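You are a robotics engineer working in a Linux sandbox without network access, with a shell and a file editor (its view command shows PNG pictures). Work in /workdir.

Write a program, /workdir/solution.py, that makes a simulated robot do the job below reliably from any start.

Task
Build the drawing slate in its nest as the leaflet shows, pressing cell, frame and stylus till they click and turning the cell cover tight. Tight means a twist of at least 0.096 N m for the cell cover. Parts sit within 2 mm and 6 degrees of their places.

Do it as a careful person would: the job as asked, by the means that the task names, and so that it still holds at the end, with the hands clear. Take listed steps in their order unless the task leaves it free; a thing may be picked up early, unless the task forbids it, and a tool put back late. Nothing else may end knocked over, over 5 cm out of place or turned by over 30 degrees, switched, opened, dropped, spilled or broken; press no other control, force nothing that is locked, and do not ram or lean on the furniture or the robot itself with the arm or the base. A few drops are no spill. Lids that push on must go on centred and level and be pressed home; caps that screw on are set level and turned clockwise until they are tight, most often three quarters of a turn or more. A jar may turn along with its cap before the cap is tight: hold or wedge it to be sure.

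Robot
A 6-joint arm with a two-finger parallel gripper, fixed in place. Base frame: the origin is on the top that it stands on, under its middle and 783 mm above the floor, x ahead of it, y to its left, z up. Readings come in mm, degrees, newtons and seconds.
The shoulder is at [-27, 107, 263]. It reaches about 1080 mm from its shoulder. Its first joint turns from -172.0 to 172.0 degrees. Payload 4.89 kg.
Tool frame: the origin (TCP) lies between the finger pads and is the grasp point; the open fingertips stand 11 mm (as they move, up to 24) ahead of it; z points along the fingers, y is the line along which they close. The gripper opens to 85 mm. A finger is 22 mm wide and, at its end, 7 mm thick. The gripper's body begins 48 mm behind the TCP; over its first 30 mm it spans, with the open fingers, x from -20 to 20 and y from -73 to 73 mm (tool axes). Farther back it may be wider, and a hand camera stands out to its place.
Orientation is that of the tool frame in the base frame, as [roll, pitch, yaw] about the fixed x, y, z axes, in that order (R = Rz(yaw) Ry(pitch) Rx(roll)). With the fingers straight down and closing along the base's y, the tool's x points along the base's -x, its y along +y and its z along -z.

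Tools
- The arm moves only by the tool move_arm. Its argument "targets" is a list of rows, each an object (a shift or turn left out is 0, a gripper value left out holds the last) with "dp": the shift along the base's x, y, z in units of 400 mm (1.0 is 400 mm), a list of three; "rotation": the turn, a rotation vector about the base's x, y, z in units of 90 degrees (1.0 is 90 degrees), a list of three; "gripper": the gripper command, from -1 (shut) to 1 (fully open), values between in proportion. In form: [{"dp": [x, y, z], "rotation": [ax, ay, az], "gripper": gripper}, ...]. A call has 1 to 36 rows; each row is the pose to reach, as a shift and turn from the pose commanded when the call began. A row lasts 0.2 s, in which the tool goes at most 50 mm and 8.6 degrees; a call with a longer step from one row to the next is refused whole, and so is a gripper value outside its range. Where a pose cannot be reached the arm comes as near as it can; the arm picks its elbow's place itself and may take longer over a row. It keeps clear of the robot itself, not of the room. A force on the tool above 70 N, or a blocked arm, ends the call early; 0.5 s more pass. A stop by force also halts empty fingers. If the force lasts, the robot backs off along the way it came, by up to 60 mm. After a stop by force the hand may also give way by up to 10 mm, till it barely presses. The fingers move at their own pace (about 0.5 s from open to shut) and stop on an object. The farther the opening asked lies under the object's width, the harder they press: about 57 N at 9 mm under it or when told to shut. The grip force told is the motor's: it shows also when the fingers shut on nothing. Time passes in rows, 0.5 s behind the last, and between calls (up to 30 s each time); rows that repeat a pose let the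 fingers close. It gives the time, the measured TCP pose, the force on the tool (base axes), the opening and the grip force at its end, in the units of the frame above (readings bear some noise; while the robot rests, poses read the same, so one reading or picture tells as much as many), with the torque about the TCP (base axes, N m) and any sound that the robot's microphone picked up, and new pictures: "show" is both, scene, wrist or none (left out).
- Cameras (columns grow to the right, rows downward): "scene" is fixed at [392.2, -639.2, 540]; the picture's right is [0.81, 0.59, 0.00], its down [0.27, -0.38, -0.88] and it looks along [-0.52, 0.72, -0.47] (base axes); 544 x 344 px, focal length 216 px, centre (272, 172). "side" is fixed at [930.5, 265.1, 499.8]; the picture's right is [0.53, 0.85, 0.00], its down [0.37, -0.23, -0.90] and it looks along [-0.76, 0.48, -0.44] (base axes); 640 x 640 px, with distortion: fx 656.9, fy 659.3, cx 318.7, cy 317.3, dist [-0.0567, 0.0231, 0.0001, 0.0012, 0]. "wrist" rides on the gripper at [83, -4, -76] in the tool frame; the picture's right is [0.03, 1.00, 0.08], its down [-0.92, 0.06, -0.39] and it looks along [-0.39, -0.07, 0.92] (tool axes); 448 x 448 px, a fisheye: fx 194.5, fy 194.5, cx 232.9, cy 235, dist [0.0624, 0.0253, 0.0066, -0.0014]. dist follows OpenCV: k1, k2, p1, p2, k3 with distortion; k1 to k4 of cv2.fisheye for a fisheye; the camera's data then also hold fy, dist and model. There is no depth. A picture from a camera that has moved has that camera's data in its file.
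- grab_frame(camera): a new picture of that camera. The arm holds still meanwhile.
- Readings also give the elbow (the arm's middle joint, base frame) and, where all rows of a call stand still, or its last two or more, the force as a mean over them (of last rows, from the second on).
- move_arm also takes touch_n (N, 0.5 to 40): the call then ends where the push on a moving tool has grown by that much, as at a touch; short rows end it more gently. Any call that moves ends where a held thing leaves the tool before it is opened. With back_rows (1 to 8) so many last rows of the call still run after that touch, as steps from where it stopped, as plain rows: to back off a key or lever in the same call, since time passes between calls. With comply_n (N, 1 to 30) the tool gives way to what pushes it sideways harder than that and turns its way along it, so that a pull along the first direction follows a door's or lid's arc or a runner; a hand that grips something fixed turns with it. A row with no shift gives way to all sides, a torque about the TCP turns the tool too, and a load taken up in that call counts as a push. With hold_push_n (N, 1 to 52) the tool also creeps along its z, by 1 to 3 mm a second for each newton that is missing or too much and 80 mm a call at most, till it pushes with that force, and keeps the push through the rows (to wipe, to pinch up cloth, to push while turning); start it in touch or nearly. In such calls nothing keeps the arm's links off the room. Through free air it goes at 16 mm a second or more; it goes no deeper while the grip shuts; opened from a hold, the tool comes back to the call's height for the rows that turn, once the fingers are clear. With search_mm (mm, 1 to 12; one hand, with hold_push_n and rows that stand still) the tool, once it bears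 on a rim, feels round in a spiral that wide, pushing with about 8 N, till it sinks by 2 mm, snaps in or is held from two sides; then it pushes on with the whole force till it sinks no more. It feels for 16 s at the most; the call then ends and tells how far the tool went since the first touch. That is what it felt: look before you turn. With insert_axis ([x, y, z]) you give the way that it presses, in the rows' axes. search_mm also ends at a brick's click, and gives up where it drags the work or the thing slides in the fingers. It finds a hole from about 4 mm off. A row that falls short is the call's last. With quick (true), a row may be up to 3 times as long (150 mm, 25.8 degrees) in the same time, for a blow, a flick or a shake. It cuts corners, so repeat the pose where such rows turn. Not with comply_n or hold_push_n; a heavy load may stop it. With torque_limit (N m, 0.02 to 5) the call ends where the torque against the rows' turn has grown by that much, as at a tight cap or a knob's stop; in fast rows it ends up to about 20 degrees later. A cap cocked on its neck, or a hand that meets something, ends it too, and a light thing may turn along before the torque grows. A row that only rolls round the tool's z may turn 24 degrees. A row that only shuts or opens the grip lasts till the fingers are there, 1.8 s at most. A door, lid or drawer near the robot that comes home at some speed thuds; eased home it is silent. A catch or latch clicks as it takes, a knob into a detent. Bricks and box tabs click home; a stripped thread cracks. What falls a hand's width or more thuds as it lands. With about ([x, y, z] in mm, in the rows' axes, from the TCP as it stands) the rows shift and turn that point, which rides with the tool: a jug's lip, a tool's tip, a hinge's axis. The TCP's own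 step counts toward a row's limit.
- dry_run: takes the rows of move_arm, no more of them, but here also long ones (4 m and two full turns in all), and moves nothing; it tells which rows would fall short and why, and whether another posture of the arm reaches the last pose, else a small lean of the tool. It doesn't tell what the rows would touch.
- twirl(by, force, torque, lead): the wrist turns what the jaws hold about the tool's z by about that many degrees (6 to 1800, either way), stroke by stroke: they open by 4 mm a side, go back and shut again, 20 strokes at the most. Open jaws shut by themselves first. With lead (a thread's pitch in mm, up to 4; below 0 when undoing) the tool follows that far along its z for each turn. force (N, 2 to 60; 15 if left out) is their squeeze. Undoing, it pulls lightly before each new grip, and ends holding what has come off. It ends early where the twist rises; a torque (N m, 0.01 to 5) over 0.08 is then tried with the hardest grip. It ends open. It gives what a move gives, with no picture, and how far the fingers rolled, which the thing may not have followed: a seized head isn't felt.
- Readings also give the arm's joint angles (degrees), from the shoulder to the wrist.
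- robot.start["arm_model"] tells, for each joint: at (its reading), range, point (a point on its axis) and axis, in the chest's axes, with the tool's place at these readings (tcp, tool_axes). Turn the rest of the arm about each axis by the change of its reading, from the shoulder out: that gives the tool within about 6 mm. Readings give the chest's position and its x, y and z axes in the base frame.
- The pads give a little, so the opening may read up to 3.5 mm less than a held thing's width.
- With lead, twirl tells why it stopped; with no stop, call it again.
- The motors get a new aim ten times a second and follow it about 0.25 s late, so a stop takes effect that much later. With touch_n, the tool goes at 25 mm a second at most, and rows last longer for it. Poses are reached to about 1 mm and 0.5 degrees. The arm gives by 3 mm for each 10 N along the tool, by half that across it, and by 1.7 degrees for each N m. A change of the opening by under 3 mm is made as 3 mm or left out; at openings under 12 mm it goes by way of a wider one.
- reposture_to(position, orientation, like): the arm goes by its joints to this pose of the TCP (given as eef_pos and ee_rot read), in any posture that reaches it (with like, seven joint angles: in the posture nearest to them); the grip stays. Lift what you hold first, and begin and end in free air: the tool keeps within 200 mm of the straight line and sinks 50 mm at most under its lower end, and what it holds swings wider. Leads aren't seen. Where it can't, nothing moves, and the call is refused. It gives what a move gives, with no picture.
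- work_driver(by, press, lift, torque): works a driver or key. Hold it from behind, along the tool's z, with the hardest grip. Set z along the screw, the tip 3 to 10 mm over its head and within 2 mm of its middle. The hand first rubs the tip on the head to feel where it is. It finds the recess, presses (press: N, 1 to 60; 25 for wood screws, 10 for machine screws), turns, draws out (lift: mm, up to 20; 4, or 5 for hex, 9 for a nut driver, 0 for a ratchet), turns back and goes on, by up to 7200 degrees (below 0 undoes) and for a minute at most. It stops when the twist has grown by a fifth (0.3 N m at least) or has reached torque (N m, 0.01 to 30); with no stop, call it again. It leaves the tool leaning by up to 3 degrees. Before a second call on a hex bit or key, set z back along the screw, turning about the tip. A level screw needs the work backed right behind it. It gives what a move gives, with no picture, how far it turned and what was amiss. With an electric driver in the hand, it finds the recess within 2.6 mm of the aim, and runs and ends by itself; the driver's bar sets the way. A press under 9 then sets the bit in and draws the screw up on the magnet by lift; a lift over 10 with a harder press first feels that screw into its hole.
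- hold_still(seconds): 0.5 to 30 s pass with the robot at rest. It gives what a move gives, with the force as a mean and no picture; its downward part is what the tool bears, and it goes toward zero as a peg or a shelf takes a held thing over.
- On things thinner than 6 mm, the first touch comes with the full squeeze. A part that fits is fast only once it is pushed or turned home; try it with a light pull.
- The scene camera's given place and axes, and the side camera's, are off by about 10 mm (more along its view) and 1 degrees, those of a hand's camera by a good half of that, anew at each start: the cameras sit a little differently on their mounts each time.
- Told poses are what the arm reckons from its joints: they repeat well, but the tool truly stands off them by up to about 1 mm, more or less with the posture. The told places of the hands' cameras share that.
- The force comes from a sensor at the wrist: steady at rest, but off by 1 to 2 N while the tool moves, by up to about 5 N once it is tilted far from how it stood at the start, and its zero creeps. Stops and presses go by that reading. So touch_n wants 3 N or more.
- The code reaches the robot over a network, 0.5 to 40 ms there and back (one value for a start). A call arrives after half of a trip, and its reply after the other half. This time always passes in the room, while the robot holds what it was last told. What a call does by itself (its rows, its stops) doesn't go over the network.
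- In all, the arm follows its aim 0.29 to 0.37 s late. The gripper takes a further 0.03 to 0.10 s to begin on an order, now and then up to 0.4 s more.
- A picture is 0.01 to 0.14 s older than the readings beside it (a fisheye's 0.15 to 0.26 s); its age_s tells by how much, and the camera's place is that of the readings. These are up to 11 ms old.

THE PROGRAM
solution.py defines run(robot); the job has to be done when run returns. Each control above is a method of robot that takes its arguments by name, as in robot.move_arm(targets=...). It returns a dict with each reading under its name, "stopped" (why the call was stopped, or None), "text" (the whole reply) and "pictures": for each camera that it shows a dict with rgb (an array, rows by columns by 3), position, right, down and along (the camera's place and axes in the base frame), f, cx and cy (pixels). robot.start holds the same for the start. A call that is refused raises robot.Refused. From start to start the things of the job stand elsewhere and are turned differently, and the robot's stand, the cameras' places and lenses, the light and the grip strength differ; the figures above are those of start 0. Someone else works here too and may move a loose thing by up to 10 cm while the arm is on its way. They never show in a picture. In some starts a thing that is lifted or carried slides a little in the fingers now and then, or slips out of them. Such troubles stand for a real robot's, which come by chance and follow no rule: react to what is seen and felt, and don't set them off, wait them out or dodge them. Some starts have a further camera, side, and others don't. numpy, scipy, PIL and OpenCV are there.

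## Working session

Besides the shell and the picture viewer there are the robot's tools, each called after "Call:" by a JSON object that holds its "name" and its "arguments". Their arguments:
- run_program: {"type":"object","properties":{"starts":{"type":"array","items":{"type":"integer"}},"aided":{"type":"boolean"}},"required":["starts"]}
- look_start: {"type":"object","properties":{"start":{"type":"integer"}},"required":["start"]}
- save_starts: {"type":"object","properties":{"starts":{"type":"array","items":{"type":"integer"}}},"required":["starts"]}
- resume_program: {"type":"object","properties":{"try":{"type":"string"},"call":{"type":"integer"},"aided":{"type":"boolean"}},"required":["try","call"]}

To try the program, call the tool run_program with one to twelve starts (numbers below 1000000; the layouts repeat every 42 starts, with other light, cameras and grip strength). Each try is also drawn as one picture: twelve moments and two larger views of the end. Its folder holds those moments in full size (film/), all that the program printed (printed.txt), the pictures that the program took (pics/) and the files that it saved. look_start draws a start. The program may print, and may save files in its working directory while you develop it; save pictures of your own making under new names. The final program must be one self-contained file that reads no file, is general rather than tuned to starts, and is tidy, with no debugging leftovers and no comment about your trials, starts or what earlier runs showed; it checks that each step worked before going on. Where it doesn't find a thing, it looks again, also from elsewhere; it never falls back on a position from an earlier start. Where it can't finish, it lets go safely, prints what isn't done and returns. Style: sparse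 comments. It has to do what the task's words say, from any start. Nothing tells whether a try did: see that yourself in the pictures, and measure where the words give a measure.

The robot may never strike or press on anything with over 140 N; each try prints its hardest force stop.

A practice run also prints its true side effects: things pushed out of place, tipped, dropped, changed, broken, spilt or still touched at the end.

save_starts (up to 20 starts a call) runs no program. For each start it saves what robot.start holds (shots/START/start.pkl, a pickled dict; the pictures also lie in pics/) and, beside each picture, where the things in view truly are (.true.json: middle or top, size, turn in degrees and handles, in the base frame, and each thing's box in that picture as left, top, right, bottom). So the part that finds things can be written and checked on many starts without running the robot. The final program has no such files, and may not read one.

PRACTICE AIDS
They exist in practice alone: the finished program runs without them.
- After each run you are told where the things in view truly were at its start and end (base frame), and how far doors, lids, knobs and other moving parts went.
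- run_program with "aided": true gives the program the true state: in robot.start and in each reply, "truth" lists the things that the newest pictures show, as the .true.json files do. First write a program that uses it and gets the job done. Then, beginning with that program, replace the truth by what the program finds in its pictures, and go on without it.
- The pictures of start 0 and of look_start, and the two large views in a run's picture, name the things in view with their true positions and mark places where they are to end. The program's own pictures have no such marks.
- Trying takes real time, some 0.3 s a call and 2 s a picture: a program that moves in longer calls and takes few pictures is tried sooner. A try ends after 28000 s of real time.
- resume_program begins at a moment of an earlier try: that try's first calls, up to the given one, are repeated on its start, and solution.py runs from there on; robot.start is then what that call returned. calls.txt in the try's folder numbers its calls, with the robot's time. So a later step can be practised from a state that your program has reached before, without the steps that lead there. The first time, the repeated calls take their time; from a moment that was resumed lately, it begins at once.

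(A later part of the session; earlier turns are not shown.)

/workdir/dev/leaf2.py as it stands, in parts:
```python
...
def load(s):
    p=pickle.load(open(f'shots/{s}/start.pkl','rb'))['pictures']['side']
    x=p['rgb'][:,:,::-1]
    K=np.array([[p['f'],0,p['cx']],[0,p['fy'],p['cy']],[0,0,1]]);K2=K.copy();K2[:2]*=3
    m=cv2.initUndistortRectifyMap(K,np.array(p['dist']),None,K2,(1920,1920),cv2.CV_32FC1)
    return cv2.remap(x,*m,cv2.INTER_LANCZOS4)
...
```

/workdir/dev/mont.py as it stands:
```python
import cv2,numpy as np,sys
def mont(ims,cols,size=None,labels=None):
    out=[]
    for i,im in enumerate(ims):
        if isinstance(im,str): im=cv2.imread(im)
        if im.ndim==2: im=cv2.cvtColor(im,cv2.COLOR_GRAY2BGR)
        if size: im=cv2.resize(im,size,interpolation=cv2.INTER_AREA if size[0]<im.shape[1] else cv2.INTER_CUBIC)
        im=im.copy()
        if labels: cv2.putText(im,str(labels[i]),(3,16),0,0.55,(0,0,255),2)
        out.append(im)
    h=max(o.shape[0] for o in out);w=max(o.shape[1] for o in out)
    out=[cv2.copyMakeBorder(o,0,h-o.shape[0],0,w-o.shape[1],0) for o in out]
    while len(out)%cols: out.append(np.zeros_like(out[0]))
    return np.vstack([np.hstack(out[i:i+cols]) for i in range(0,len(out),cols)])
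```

View /workdir/v/m.png

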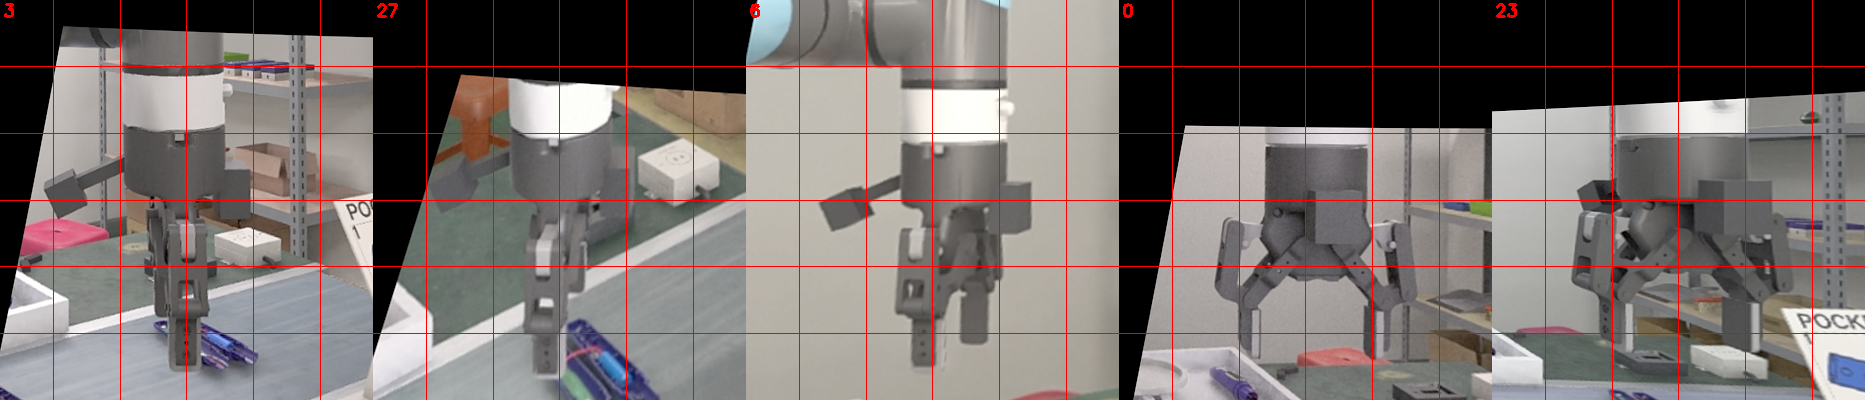

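View /workdir/v/m2.png

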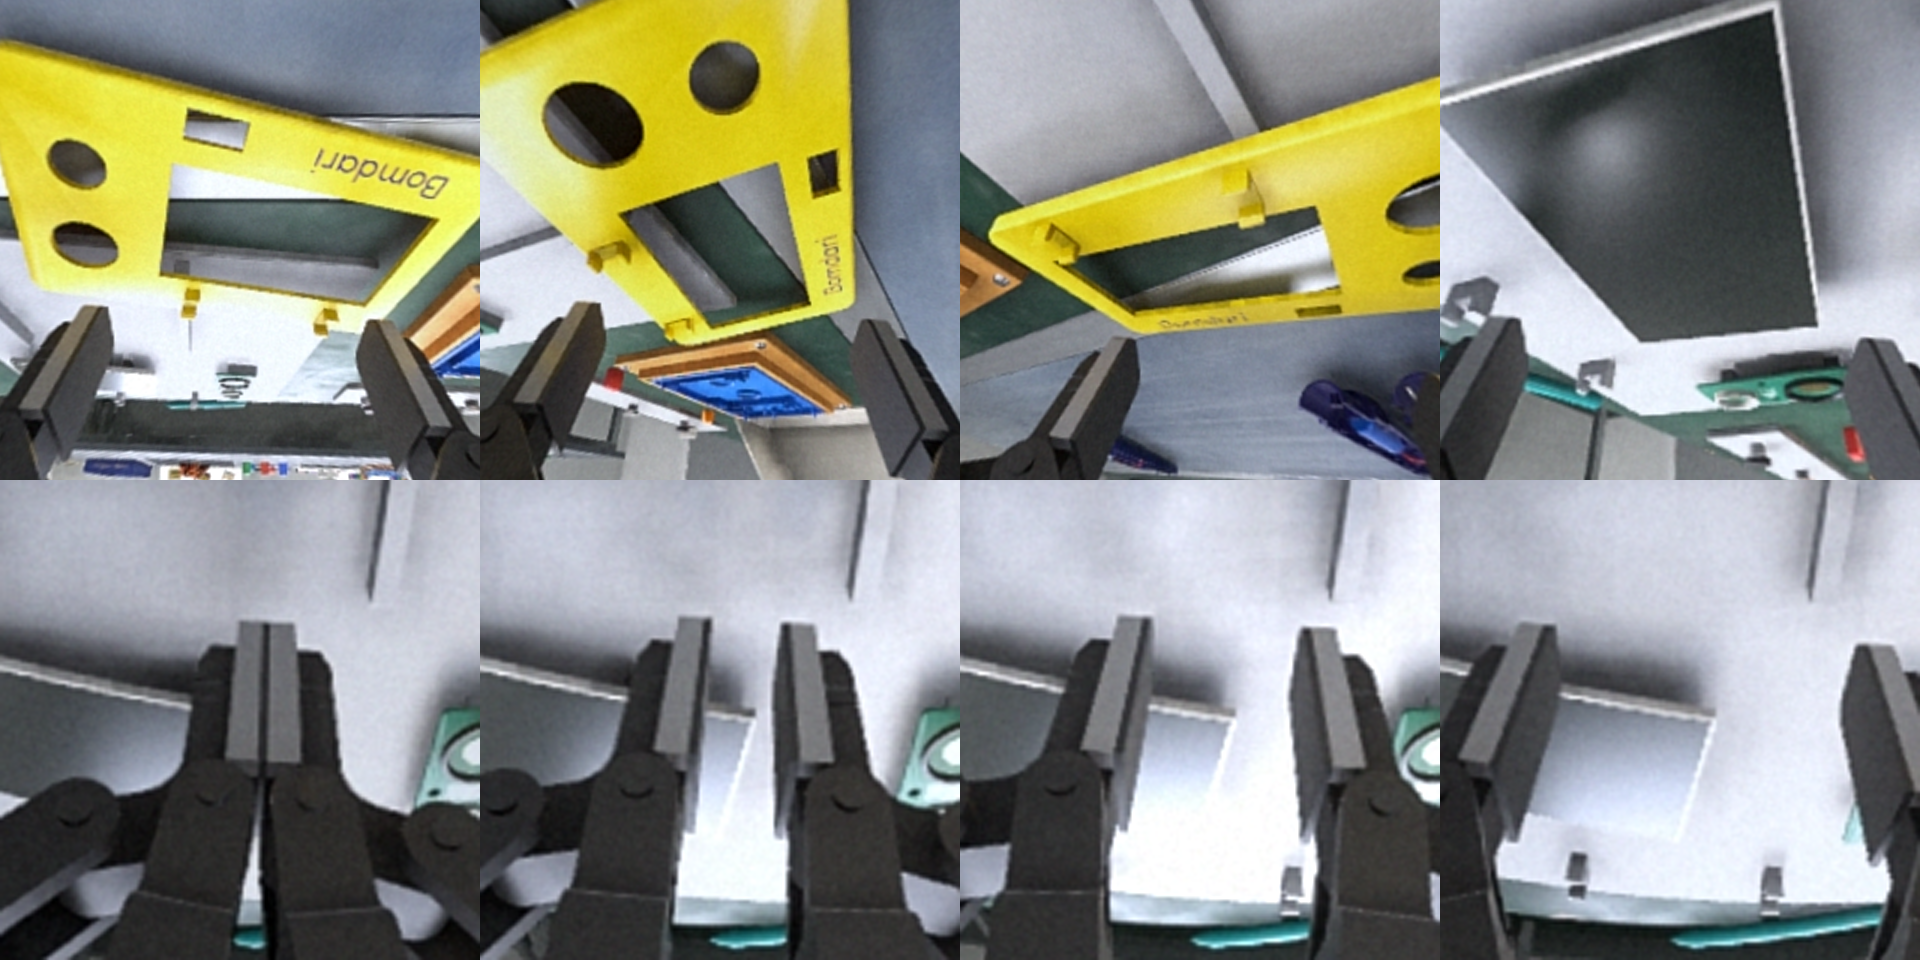

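```bash
cd /workdir; mkdir -p src
cat > src/a_core.py <<'E'
"""Builds the pocket drawing slate in its nest, guided by the hand camera and by touch."""
import itertools

import cv2
import numpy as np
from scipy.spatial.transform import Rotation

UP = np.array([0.0, 0.0, 1.0])


class Trouble(Exception):
    """A step did not work out."""


# ---------------------------------------------------------------- geometry

def turn(vector):
    return Rotation.from_rotvec(vector, degrees=True).as_matrix()


def turn_of(matrix):
    return Rotation.from_matrix(matrix).as_rotvec(degrees=True)


def unit(v):
    return v / (np.linalg.norm(v, axis=-1, keepdims=True) + 1e-12)


def wrap(angle, period=360.0):
    return (angle + period / 2) % period - period / 2


def heading(v):
    return np.degrees(np.arctan2(v[1], v[0]))


def swing(a, b):
    """Rotation vector of the shortest turn from direction a to direction b."""
    axis = np.cross(a, b)
    return unit(axis) * np.degrees(np.arctan2(np.linalg.norm(axis), np.dot(a, b)))


def down(yaw):
    """Fingers down, the camera looking toward this heading."""
    return turn([0, 0, yaw]) @ np.diag([-1.0, 1.0, -1.0])


def corners(xs, ys, zs):
    return np.array(list(itertools.product(xs, ys, zs)), float)


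def tip_length(gap):
    """How far the fingertips stand ahead of the TCP at this opening."""
    return np.sqrt(57.15 ** 2 - (gap / 2 - 5.5) ** 2) - 32.7


class Pose:
    def __init__(self, p=(0, 0, 0), R=np.eye(3)):
        self.p, self.R = np.array(p, float), np.array(R, float)

    def __matmul__(self, other):
        return Pose(self(other.p), self.R @ other.R)

    def __call__(self, points):
        return np.asarray(points, float) @ self.R.T + self.p

    def inv(self):
        return Pose(-self.R.T @ self.p, self.R.T)

    def shifted(self, by):
        return Pose(self.p + by, self.R)

    @property
    def yaw(self):
        return heading(self.R[:, 0])

    @property
    def tilt(self):
        return np.degrees(np.arccos(np.clip(self.R[2, 2], -1, 1)))


def tool_pose(reply):
    return Pose(reply["eef_pos"], Rotation.from_euler("xyz", reply["ee_rot"], degrees=True).as_matrix())


# ---------------------------------------------------------------- hand camera

class View:
    """A picture of the hand's fisheye; `mount` is the shared correction of its told pose."""

    def __init__(self, picture, tool, gap, mount):
        u, _, v = np.linalg.svd(np.array([picture["right"], picture["down"], picture["along"]], float).T)
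        self.told = Pose(picture["position"], u @ v)
        self.tool, self.gap, self.mount = tool, gap, mount
        self.rgb = np.asarray(picture["rgb"], np.float32)
        self.focal = np.array([picture["f"], picture.get("fy", picture["f"])])
        self.centre = np.array([picture["cx"], picture["cy"]])
        self.angles = np.linspace(0, 1.6, 400)
        self.radii = self.angles * np.polyval(np.r_[np.asarray(picture["dist"])[::-1], 1], self.angles ** 2)
        self.clear = self._clear_mask()

    @property
    def pose(self):
        return self.told @ self.mount

    def project(self, points, pose=None):
        q = (pose or self.pose).inv()(points)
        r = np.hypot(q[..., 0], q[..., 1]) + 1e-9
        radius = np.interp(np.arctan2(r, q[..., 2]), self.angles, self.radii)
        return q[..., :2] * (radius / r)[..., None] * self.focal + self.centre

    def rays(self, pixels):
        x = (np.asarray(pixels, float) - self.centre) / self.focal
        angle = np.interp(np.linalg.norm(x, axis=-1), self.radii, self.angles)[..., None]
        return np.concatenate([unit(x) * np.sin(angle), np.cos(angle)], -1) @ self.pose.R.T

    def on_level(self, pixels, z):
        rays, eye = self.rays(pixels), self.pose.p
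        return eye + rays * (z - eye[2]) / np.minimum(rays[..., 2:], -0.05)

    def sample(self, pixels, image=None):
        pixels = np.asarray(pixels, np.float32)
        grid = pixels.reshape(-1, pixels.shape[-2], 2)
        out = cv2.remap(self.rgb if image is None else image, grid, None, cv2.INTER_LINEAR)
        return out.reshape(pixels.shape[:-1] + out.shape[2:])

    def sees(self, pixels):
        return self.sample(pixels, self.clear) > 0.99

    def _clear_mask(self):
        """One where neither the hand nor the lens's rim is in the picture."""
        lit = (cv2.blur(self.rgb.max(2), (5, 5)) > 16).astype(np.uint8)
        mask = np.zeros(lit.shape, np.uint8)
        cv2.fillConvexPoly(mask, cv2.convexHull(cv2.findNonZero(lit)), 1)
        mask = cv2.erode(mask, np.ones((13, 13), np.uint8), borderValue=0)
        tip, half = tip_length(self.gap), self.gap / 2
        boxes = [((-40, 17), (y, y + 20), (-70, tip - 36)) for y in range(-80, 80, 20)]
        for side in (-1, 1):
            boxes.append(((-12, 12), (side * (half - 1), side * (half + 8.5)), (tip - 40, tip + 1)))
            boxes.append(((-12, 12), (side * half, side * (half + 16)), (tip - 40, tip - 6)))
        for box in boxes:
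            outline = self.project(self.tool(corners(*box)))
            cv2.fillConvexPoly(mask, cv2.convexHull(np.int32(np.round(outline))), 0)
        return mask.astype(np.float32)


class Plan:
    """A view redrawn from straight above on the x-y plane of a pose."""

    def __init__(self, view, pose, size, step):
        self.pose, self.step = pose, step
        self.corner = -np.broadcast_to(np.asarray(size, float), 2) / 2
        columns, rows = np.int32(-2 * self.corner / step) + 1
        pixels = view.project(self.place(np.stack(np.meshgrid(np.arange(columns), np.arange(rows)), -1)))
        self.rgb, self.clear = view.sample(pixels), view.sees(pixels)

    def place(self, cells):
        xy = np.asarray(cells, float) * self.step + self.corner
        return self.pose(np.concatenate([xy, np.zeros_like(xy[..., :1])], -1))

    def cells(self, points):
        return (self.pose.inv()(points)[..., :2] - self.corner) / self.step


def tinted(rgb, hue, spread, saturation, value=40):
    hsv = cv2.cvtColor(np.float32(rgb), cv2.COLOR_RGB2HSV)
    return (abs(wrap(hsv[..., 0] - hue)) < spread) & (hsv[..., 1] > saturation) & (hsv[..., 2] > value)


def disc(radius):
    return cv2.getStructuringElement(cv2.MORPH_ELLIPSE, (2 * int(radius) + 1,) * 2)


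class Blob:
    """A connected patch of a plan, with its tightest rectangle in base coordinates."""

    def __init__(self, plan, mask):
        self.mask = mask
        box = plan.place(cv2.boxPoints(cv2.minAreaRect(cv2.findNonZero(np.uint8(mask)))))
        short, long = sorted((box[1] - box[0], box[2] - box[1]), key=np.linalg.norm)
        self.p, self.yaw = box.mean(0), heading(long)
        self.length, self.width = np.linalg.norm(long) + plan.step, np.linalg.norm(short) + plan.step
        self.area = mask.sum() * plan.step ** 2


def blobs(plan, mask, least, most):
    count, labels, stats, _ = cv2.connectedComponentsWithStats(np.uint8(mask & plan.clear))
    return [Blob(plan, labels == i) for i in range(1, count) if least < stats[i, 4] * plan.step ** 2 < most]


def spot_nest(view):
    """Rough pose of the slate's back: a blue oblong with an orange border."""
    plan = Plan(view, Pose([*view.pose.p[:2], 10]), 1400, 2.5)
    blue = cv2.morphologyEx(np.uint8(tinted(plan.rgb, 218, 28, 0.42)), cv2.MORPH_CLOSE, disc(2)) > 0
    orange = tinted(plan.rgb, 32, 24, 0.25)
    best, most = None, 0.5
    for blob in blobs(plan, blue, 6000, 20000):
        body = np.uint8(blob.mask)
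        border = orange[cv2.dilate(body, disc(6)) > cv2.dilate(body, disc(2))].mean()
        if border > most and 120 < blob.length < 180 and 70 < blob.width < 120:
            yaw = heading(blob.p) + wrap(blob.yaw - heading(blob.p), 180)
            best, most = Pose(blob.p - 8 * UP, turn([0, 0, yaw])), border
    return best


E
cat > src/c_arm.py <<'E'
# ---------------------------------------------------------------- arm

class Arm:
    """Moves the tool, keeping track of the commanded pose that the rows refer to."""

    BALLS = np.array([[0, 0, 5, 28], [0, 35, -50, 30], [0, -35, -50, 30], [0, 0, -90, 40], [0, 0, -130, 40],
                      [0, 0, -170, 40], [0, 0, -210, 45], [0, 0, -255, 50], [-38, 0, -95, 30], [85, 0, -90, 27]], float)

    def __init__(self, robot):
        self.robot, self.reply = robot, robot.start
        self.aim = self.pose
        self.mount = Pose()
        self.room = lambda points: np.full(len(points), np.inf)
        self.hub = None
        model = robot.start["arm_model"]
        point, axis = np.array(model["point"], float), np.array(model["axis"], float)
        self.shoulder = point[0] + robot.start["chest position"]
        self.offset = (point[6] - point[0]) @ axis[1]
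        self.span = sum(np.linalg.norm(np.cross(point[b] - point[a], axis[1])) for a, b in ((1, 3), (3, 4)))
        self.wrist = abs((point[6] - point[4]) @ axis[5])
        self.hand = abs((model["tcp"] - point[5]) @ axis[6])

    @property
    def pose(self):
        return tool_pose(self.reply)

    @property
    def gap(self):
        return self.reply["finger_gap"]

    def bearing(self, p):
        """Angle of the first joint that brings the wrist over p."""
        v = np.asarray(p) - self.shoulder
        return heading(v) - np.degrees(np.arcsin(min(1.0, self.offset / np.hypot(*v[:2]))))

    def posture(self, pose):
        """Spare reach (mm) and the last joint's angle at a pose."""
        along = pose.R[:, 2]
        centre = pose.p - self.hand * along
        out, side, _ = turn([0, 0, self.bearing(centre)]).T
        link = unit(np.cross(along, side))
        arm = centre - self.wrist * link - self.shoulder
        roll = np.degrees(np.arctan2(np.cross(pose.R[:, 0], link) @ along, -pose.R[:, 0] @ link))
        stretch = np.hypot(arm @ out, arm[2])
        return min(self.span - stretch, stretch - 190), roll

    def clearance(self, pose):
        return np.min(self.room(pose(self.BALLS[:, :3])) - self.BALLS[:, 3])

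    def allows(self, pose):
        spare, roll = self.posture(pose)
        return spare > 8 and abs(roll) < 165 and self.clearance(pose) > 0

    def line(self, a, b, step=45.0, spin=8.0):
        """Poses from a to b, rolling the way that the last joint's range permits."""
        def split(pose):
            lean = swing(-UP, pose.R[:, 2])
            roll = wrap(heading(-turn(-lean) @ pose.R[:, 0]) - self.bearing(pose.p))
            return np.r_[pose.p, lean, roll + self.bearing(pose.p)]
        a, b = split(a), split(b)
        count = max(1, int(np.ceil(max(np.linalg.norm((b - a)[:3]) / step, np.linalg.norm((b - a)[3:]) * 1.1 / spin))))
        return [Pose(x[:3], turn(x[3:6]) @ down(x[6])) for x in np.linspace(a, b, count + 1)[1:]]

    def follow(self, poses, gap=None, **options):
        """Runs the poses as rows; tells why the arm stopped early, if it did."""
        for first in range(0, len(poses), 36):
            part = poses[first:first + 36]
            rows = [{"dp": ((q.p - self.aim.p) / 400).tolist(),
                     "rotation": (turn_of(q.R @ self.aim.R.T) / 90).tolist()} for q in part]
            if gap is not None:
                rows = [dict(row, gripper=float(np.clip(gap / 42.5 - 1, -1, 1))) for row in rows]
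            self.reply = self.robot.move_arm(targets=rows, **options)
            self.aim = self.pose if self.reply["stopped"] else part[-1]
            if self.reply["stopped"]:
                break
        return self.reply["stopped"]

    def through(self, poses, gap=None, step=45.0):
        """Moves through free air."""
        rows = [q for a, b in zip([self.aim] + poses, poses) for q in self.line(a, b, step)]
        stopped = self.follow(rows + rows[-1:] * 2, gap)
        if np.linalg.norm(self.pose.p - self.aim.p) > 1.3 or np.linalg.norm(turn_of(self.pose.R @ self.aim.R.T)) > 1:
            self.aim = self.pose
        if stopped:
            raise Trouble(stopped)

    def travel(self, goal, level, gap=None):
        """Goes up to the level, over to the goal round the leaflet, and down."""
        start, end = (q.shifted(UP * max(0.0, level - q.p[2])) for q in (self.aim, goal))
        routes = [[start, end]]
        if self.hub is not None:
            hub = np.r_[self.hub[:2], max(start.p[2], end.p[2])]
            routes += [[start, Pose(start.p, end.R), end], [start, Pose(end.p, start.R), end],
                       [start, Pose(hub, start.R), Pose(hub, end.R), end]]

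        def margin(route):
            rows = [q for a, b in zip(route, route[1:]) for q in self.line(a, b, 25, 15)]
            return min(0.0, *(min(self.clearance(q), self.posture(q)[0] - 4) for q in rows))
        self.through(max(routes, key=margin) + [goal], gap)

    def look(self):
        picture = self.robot.grab_frame(camera="wrist")["pictures"]["wrist"]
        return View(picture, self.pose, self.gap, self.mount)


E
cat > dev/survey.py <<'E'
import pickle
def run(robot):
    arm=Arm(robot); L=[]; T={}
    def shot(tag):
        r=robot.grab_frame(camera='wrist'); pic=r['pictures']['wrist']
        L.append(dict(tag=tag,pic=pic,p=arm.pose.p,R=arm.pose.R,gap=arm.gap,truth=r['truth'],j=arm.reply['joint angles'],post=arm.posture(arm.pose)))
        return View(pic,arm.pose,arm.gap,arm.mount)
    b0=arm.bearing(arm.pose.p); S=None
    for d in (0,45,-45):
        b=b0+d; Z=turn([0,0,b])
        arm.travel(Pose(np.r_[arm.shoulder[:2],0]+Z@[450,arm.offset,330],down(b)@turn([0,-15,0])),330)
        S=spot_nest(shot('search'))
        if S: break
    def room(P):
        q=S.inv()(P)
        return np.max([95-q[:,0],(-115+.5*q[:,2]-q[:,1])*.89,q[:,2]-280],0)
    arm.room=room; arm.hub=S([-100,-140,0])
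    eye=arm.pose.inv()(L[-1]['pic']['position'])
    def at(c,h,yaw):
        R=down(S.yaw+yaw); p=S([c[0],c[1],0])-R@eye; p[2]=S.p[2]+h
        return Pose(p,R)
    arm.travel(at((-40,-10),120,0),120); S=spot_nest(shot('nest')) or S
    for c,h,yaw in (((0,20),55,-90),((-50,0),55,0),((0,-20),55,90)):
        arm.travel(at(c,h,yaw),70); shot('cal')
    for c,h,yaw in (((-260,20),130,0),((-280,-160),130,0),((-90,-140),130,0),((50,-180),130,-20)):
        q=at(c,h,yaw)
        while not arm.allows(q): q=q.shifted(-S.R[:,0]*10)
        arm.travel(q,130); shot('over')
    def latest(name,near=None):
        for l in L[::-1]:
            for t in l['truth']:
                if t['name']==name and (near is None or np.linalg.norm(np.array(t['centre'])-near)>15): return np.array(t['centre'])
    m=None
    for name in ['round magnet','round magnet','coin cell','cell cover','erase key','lock slider','stylus','slate circuit board','screen panel','slate frame']:
        c=latest(name,m if name=='round magnet' else None); m=c
        if c is None: continue
        h={'slate frame':75,'screen panel':55}.get(name,48)
        for tag,off in (('top',eye[:2]*.9),('pre',eye[:2]*.15)):
            best=None
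            for yaw in range(-150,151,30):
                for lean in (0,10,20,30):
                    b=arm.bearing(c); R=turn(turn([0,0,b])@[0,-lean,0])@down(b+yaw)
                    o=R@eye*np.linalg.norm(off)/np.linalg.norm(eye[:2])
                    q=Pose(np.r_[c[:2]-o[:2],c[2]+h],R)
                    cost=abs(yaw-(0 if tag=='top' else 60))+lean*12
                    if arm.allows(q) and (best is None or cost<best[0]): best=(cost,q)
            if best is None: print('no view',name,tag); continue
            arm.travel(best[1],70,gap=85 if tag=='top' or name in('slate frame','screen panel') else 45); shot(name+':'+tag)
    pickle.dump(dict(L=L,S=(S.p,S.R),start=robot.start['truth']),open('log.pkl','wb'))
E
cat src/a_core.py src/c_arm.py dev/survey.py > solution.py
cat > /tmp/a.py <<'E'
import sys;sys.path.insert(0,'.')
from solution import *
import types
for s in range(42):
    d=pickle.load(open(f'shots/{s}/start.pkl','rb'))
    a=Arm(types.SimpleNamespace(start=d))
    S=spot_nest(View(d['pictures']['wrist'],a.pose,85,Pose()))
    print(s,None if S is None else (S.p[:2].round(),round(S.yaw)),end=' ')
print(a.shoulder,a.offset,a.span,a.wrist,a.hand,a.posture(a.pose),a.bearing(a.pose.p),d['joint angles'],[round(tip_length(g),1) for g in(85,70.5,60.8,45,30,20,14,7,0)])
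E
python3 /tmp/a.py; df -h /workdir | tail -1
```

```text
0 (array([153., 698.]), 97) 1 None 2 None 3 (array([743., 104.]), 31) 4 None 5 (array([ 35., 738.]), 84) 6 (array([630., 198.]), 43) 7 (array([ 722., -351.]), -32) 8 (array([ 586., -441.]), -42) 9 (array([ 48., 731.]), 86) 10 None 11 (array([145., 838.]), 79) 12 None 13 (array([ 608., -526.]), -48) 14 None 15 None 16 (array([  7., 794.]), 89) 17 (array([841., -48.]), -6) 18 (array([ 76., 774.]), 81) 19 (array([ 30., 807.]), 82) 20 (array([723., 217.]), 42) 21 (array([126., 791.]), 80) 22 (array([ 94., 794.]), 81) 23 (array([ 23., 792.]), 84) 24 None 25 (array([702., 275.]), 45) 26 None 27 (array([656., 180.]), 42) 28 None 29 None 30 None 31 None 32 None 33 None 34 None 35 (array([ 677., -391.]), -35) 36 None 37 (array([ 99., 784.]), 81) 38 None 39 (array([781., 202.]), 9) 40 None 41 (array([117., 794.]), 82) [5.99e+01 1.00e-01 2.63e+02] 134.07034 816.9963564700492 100.00571 242.05937000000003 (np.float64(263.61928517756013), np.float64(52.47568751895791)) 52.4756875189579 [52.5, 0.5, 0.0, 112.7, 113.2, 90.0, 52.4] [np.float64(10.9), np.float64(16.1), np.float64(18.7), np.float64(21.9), np.float64(23.7), np.float64(24.3), np.float64(24.4), np.float64(24.4), np.float64(24.2)]
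/dev/vda        252G  1.7G   80G   3% /
```

Call:
{"name": "run_program", "arguments": {"starts": [0,17,20,24], "aided": true}}

```text
start 0: the program ran to its end; ended at 107 s after 58 calls; force stops 0; side effects: none; picture: runs/009_start0/film.png
truly, at the start (base frame, mm): round magnet middle [321.0, 643.0, 13.0], turned -79.0 degrees; round magnet middle [302.0, 838.0, 13.0], turned -101.0 degrees; slate circuit board middle [272.0, 504.0, 13.0], turned 92.0 degrees; erase key middle [242.0, 746.0, 3.0], turned -138.0 degrees; lock slider middle [256.0, 639.0, 6.0], turned 97.0 degrees; screen panel middle [267.0, 394.0, 13.0], turned -97.0 degrees; coin cell middle [310.0, 737.0, 12.0], turned -89.0 degrees; slate frame middle [83.0, 487.0, 11.0], turned -97.0 degrees; cell cover middle [315.0, 877.0, 10.0], turned -15.0 degrees; stylus middle [394.0, 484.0, 1.0], turned 111.0 degrees; slate parts board middle [235.0, 437.0, 6.0], turned 91.0 degrees
truly, at the end (base frame, mm): round magnet middle [321.0, 643.0, 13.0], turned -79.0 degrees; round magnet middle [302.0, 838.0, 13.0], turned -101.0 degrees; slate circuit board middle [272.0, 504.0, 13.0], turned 92.0 degrees; erase key middle [242.0, 746.0, 3.0], turned -138.0 degrees; lock slider middle [256.0, 639.0, 6.0], turned 97.0 degrees; screen panel middle [267.0, 394.0, 13.0], turned -97.0 degrees; coin cell middle [310.0, 737.0, 12.0], turned -89.0 degrees; slate frame middle [83.0, 487.0, 11.0], turned -97.0 degrees; cell cover middle [315.0, 877.0, 10.0], turned -15.0 degrees; stylus middle [394.0, 484.0, 1.0], turned 111.0 degrees; battery middle [-93.0, 482.0, 7.0], turned -79.0 degrees; slate parts board middle [235.0, 437.0, 6.0], turned 91.0 degrees; front shell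 middle [-94.0, 437.0, 7.0], turned 99.0 degrees; toy handle number two middle [-104.0, 480.0, 3.0], turned -79.0 degrees; battery lead middle [-123.0, 456.0, 13.0]; slate back middle [155.0, 695.0, 12.0], turned 97.0 degrees

start 17: the program ran to its end; ended at 119 s after 58 calls; force stops 0; side effects: none; picture: runs/009_start17/film.png
truly, at the start (base frame, mm): round magnet middle [872.0, -218.0, 9.0], turned -39.0 degrees; round magnet middle [982.0, -231.0, 9.0], turned -12.0 degrees; slate circuit board middle [629.0, -80.0, 8.0], turned -4.0 degrees; erase key middle [853.0, -161.0, -1.0], turned -112.0 degrees; lock slider middle [875.0, 37.0, 1.0], turned -176.0 degrees; screen panel middle [513.0, -81.0, 8.0], turned -31.0 degrees; coin cell middle [775.0, -210.0, 8.0], turned 158.0 degrees; slate frame middle [587.0, 44.0, 7.0], turned -90.0 degrees; cell cover middle [1042.0, -223.0, 5.0], turned 139.0 degrees; stylus middle [449.0, 0.0, 2.0], turned -163.0 degrees; slate parts board middle [562.0, -46.0, 1.0], turned -3.0 degrees; slate back middle [842.0, -49.0, 7.0], turned -6.0 degrees; small parts board middle [903.0, -219.0, -1.0], turned -5.0 degrees
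truly, at the end (base frame, mm): round magnet middle [872.0, -218.0, 9.0], turned -39.0 degrees; round magnet middle [982.0, -231.0, 9.0], turned -12.0 degrees; slate circuit board middle [629.0, -80.0, 8.0], turned -4.0 degrees; erase key middle [853.0, -161.0, -1.0], turned -112.0 degrees; lock slider middle [875.0, 37.0, 1.0], turned -176.0 degrees; screen panel middle [513.0, -81.0, 8.0], turned -31.0 degrees; coin cell middle [775.0, -210.0, 8.0], turned 158.0 degrees; slate frame middle [587.0, 44.0, 7.0], turned -90.0 degrees; cell cover middle [1042.0, -223.0, 5.0], turned 139.0 degrees; stylus middle [449.0, 0.0, 2.0], turned -163.0 degrees; slate parts board middle [562.0, -46.0, 1.0], turned -3.0 degrees; front shell middle [647.0, 251.0, 3.0], turned -4.0 degrees; battery middle [691.0, 240.0, 2.0], turned 178.0 degrees; toy handle number two middle [691.0, 252.0, -1.0], turned 178.0 degrees; battery lead middle [672.0, 277.0, 9.0]; slate back middle [842.0, -49.0, 7.0], turned -6.0 degrees

start 20: the program ran to its end; ended at 104 s after 60 calls; force stops 0; side effects: none; picture: runs/009_start20/film.png
truly, at the start (base frame, mm): round magnet middle [928.0, 195.0, 9.0], turned -133.0 degrees; round magnet middle [850.0, 126.0, 9.0], turned 27.0 degrees; slate circuit board middle [642.0, 36.0, 10.0], turned 21.0 degrees; erase key middle [727.0, 105.0, 1.0], turned -66.0 degrees; lock slider middle [643.0, 169.0, -2.0], turned 134.0 degrees; screen panel middle [560.0, -42.0, 10.0], turned -136.0 degrees; coin cell middle [777.0, 44.0, 9.0], turned -124.0 degrees; slate frame middle [614.0, 61.0, 14.0], turned 120.0 degrees; cell cover middle [802.0, 42.0, 7.0], turned 159.0 degrees; stylus middle [582.0, -111.0, 4.0], turned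 12.0 degrees
truly, at the end (base frame, mm): round magnet middle [928.0, 195.0, 9.0], turned -133.0 degrees; round magnet middle [850.0, 126.0, 9.0], turned 27.0 degrees; slate circuit board middle [642.0, 36.0, 10.0], turned 21.0 degrees; erase key middle [727.0, 105.0, 1.0], turned -66.0 degrees; lock slider middle [643.0, 169.0, -2.0], turned 134.0 degrees; screen panel middle [560.0, -42.0, 10.0], turned -136.0 degrees; coin cell middle [777.0, 44.0, 9.0], turned -124.0 degrees; slate frame middle [614.0, 61.0, 14.0], turned 120.0 degrees; cell cover middle [802.0, 42.0, 7.0], turned 159.0 degrees; stylus middle [582.0, -111.0, 4.0], turned 12.0 degrees; slate parts board middle [573.0, 12.0, 3.0], turned 40.0 degrees; slate back middle [733.0, 225.0, 9.0], turned 42.0 degrees; small parts board middle [870.0, 140.0, 1.0], turned 45.0 degrees; battery middle [417.0, 309.0, 4.0], turned -134.0 degrees; front shell middle [380.0, 283.0, 5.0], turned 44.0 degrees; toy handle number two middle [409.0, 316.0, 1.0], turned -134.0 degrees

start 24: the program ran to its end; ended at 108 s after 60 calls; force stops 0; side effects: none; picture: runs/009_start24/film.png
truly, at the start (base frame, mm): round magnet middle [573.0, -651.0, 7.0], turned -40.0 degrees; round magnet middle [662.0, -711.0, 7.0], turned 127.0 degrees; slate circuit board middle [405.0, -458.0, 8.0], turned -61.0 degrees; erase key middle [576.0, -410.0, -1.0], turned -127.0 degrees; lock slider middle [607.0, -382.0, -4.0], turned 146.0 degrees; screen panel middle [322.0, -375.0, 8.0], turned -19.0 degrees; coin cell middle [481.0, -594.0, 6.0], turned 137.0 degrees; slate frame middle [477.0, -339.0, 7.0], turned -115.0 degrees; cell cover middle [521.0, -633.0, 5.0], turned -114.0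 degrees; stylus middle [498.0, -482.0, -4.0], turned -137.0 degrees; slate parts board middle [375.0, -381.0, 1.0], turned -42.0 degrees
truly, at the end (base frame, mm): round magnet middle [573.0, -651.0, 7.0], turned -40.0 degrees; round magnet middle [662.0, -711.0, 7.0], turned 127.0 degrees; slate circuit board middle [405.0, -458.0, 8.0], turned -61.0 degrees; erase key middle [576.0, -410.0, -1.0], turned -127.0 degrees; lock slider middle [607.0, -382.0, -4.0], turned 146.0 degrees; screen panel middle [322.0, -375.0, 8.0], turned -19.0 degrees; coin cell middle [481.0, -594.0, 6.0], turned 137.0 degrees; slate frame middle [477.0, -339.0, 7.0], turned -115.0 degrees; cell cover middle [521.0, -633.0, 5.0], turned -114.0 degrees; stylus middle [498.0, -482.0, -4.0], turned -137.0 degrees; slate parts board middle [375.0, -381.0, 1.0], turned -42.0 degrees; slate back middle [635.0, -505.0, 6.0], turned -38.0 degrees; battery middle [662.0, -179.0, 2.0], turned 146.0 degrees; front shell middle [631.0, -146.0, 2.0], turned -36.0 degrees; toy handle number two middle [669.0, -170.0, -2.0], turned 146.0 degrees; small parts board middle [593.0, -669.0, -2.0], turned -34.0 degrees
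```

```bash
ls /workdir/runs
```

```text
002_start1
005_start0
006_start0
007_start0
008_start0
009_start0
009_start17
009_start20
009_start24
```

```bash
cd /workdir; cat > dev/lib.py <<'E'
import sys,glob,pickle,os,re
sys.path.insert(0,'/workdir/dev')
from mont import mont
for f in sorted(glob.glob('/workdir/src/*.py')): exec(compile(open(f).read(),f,'exec'))
np.set_printoptions(suppress=True,precision=2,linewidth=200)
def survey(s):
    f=sorted(g for g in glob.glob(f'/workdir/runs/*_start{s}/log.pkl') if 9<=int(g.split('/')[-2][:3])<=SURV)[-1]
    d=pickle.load(open(f,'rb')); m=Pose(); V=[]
    for l in d['L']:
        v=View(l['pic'],Pose(l['p'],l['R']),l['gap'],m); v.tag=l['tag']; v.truth=l['truth']; v.l=l; V.append(v)
    return V,Pose(*d['S']),m
SURV=13
def truth(V,name):
    for v in V:
        t=[t for t in v.truth if t['name']==name]
        if t: return t
def bgr(x): return np.ascontiguousarray(np.clip(x,0,255).astype(np.uint8)[:,:,::-1])
def mosaic(V,S,step=1.5):
    acc=0;w=0
    for v in V:
        if v.tag in('over','nest'):
            P=Plan(v,S@Pose([-110,-50,0]),(760,500),step)
            G=P.place(np.stack(np.meshgrid(np.arange(P.rgb.shape[1]),np.arange(P.rgb.shape[0])),-1))
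            k=(P.clear+1e-9)*(200/np.linalg.norm(G-v.pose.p,axis=-1))**30
            acc=acc+P.rgb*k[...,None];w=w+k[...,None]
    return bgr((acc/w)[::-1])
E
python3 -c "
import sys;sys.path.insert(0,'dev')
from lib import *
ims=[]
for s in (0,17,20,24):
    V,S,m=survey(s);ims.append(mosaic(V,S))
    print(max(abs(v.l['post'][1]-v.l['j'][-1]) for v in V))
ims+=[cv2.resize(bgr(v.rgb),(334,334)) for v in V[1:5]]
cv2.imwrite('v/m.png',mont(ims,4))
"
```

```text
0.061726780321990304
0.0944873669007471
0.08559948478320933
0.10824318400707966
```

View /workdir/v/m.png

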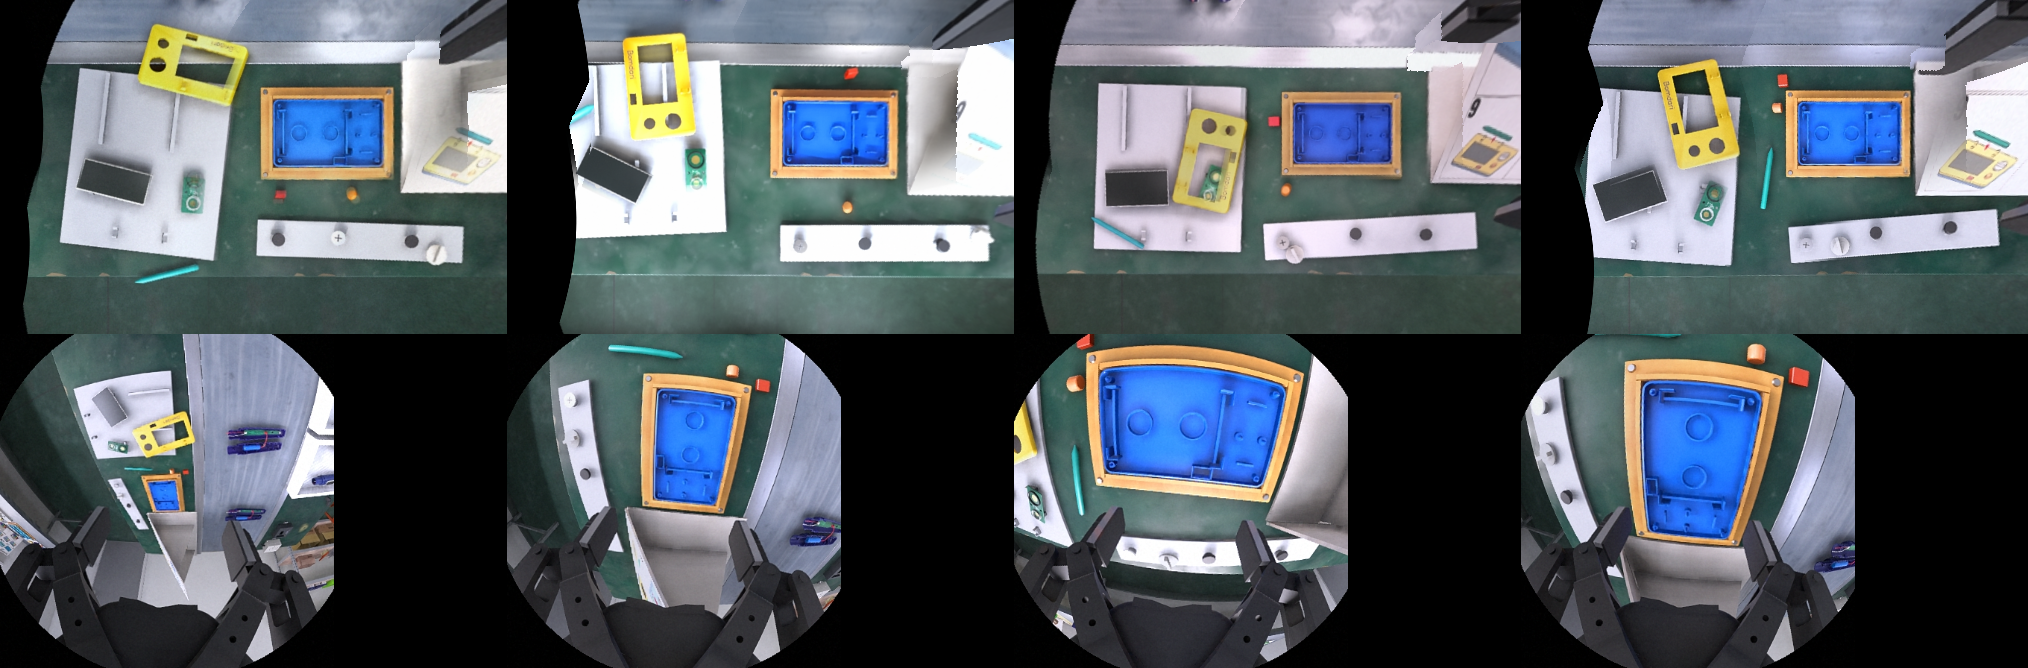

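```bash
cd /workdir
python3 - <<'E'
s=open('dev/survey.py').read()
s=s.replace("(((-260,20),130,0),((-280,-160),130,0),((-90,-140),130,0),((50,-180),130,-20))","(((-340,30),140,0),((-340,-150),140,0),((-120,-140),130,0),((90,-190),130,-50))")
open('dev/survey.py','w').write(s)
E
cat src/a_core.py src/c_arm.py dev/survey.py > solution.py
```

```text
(no output)
```

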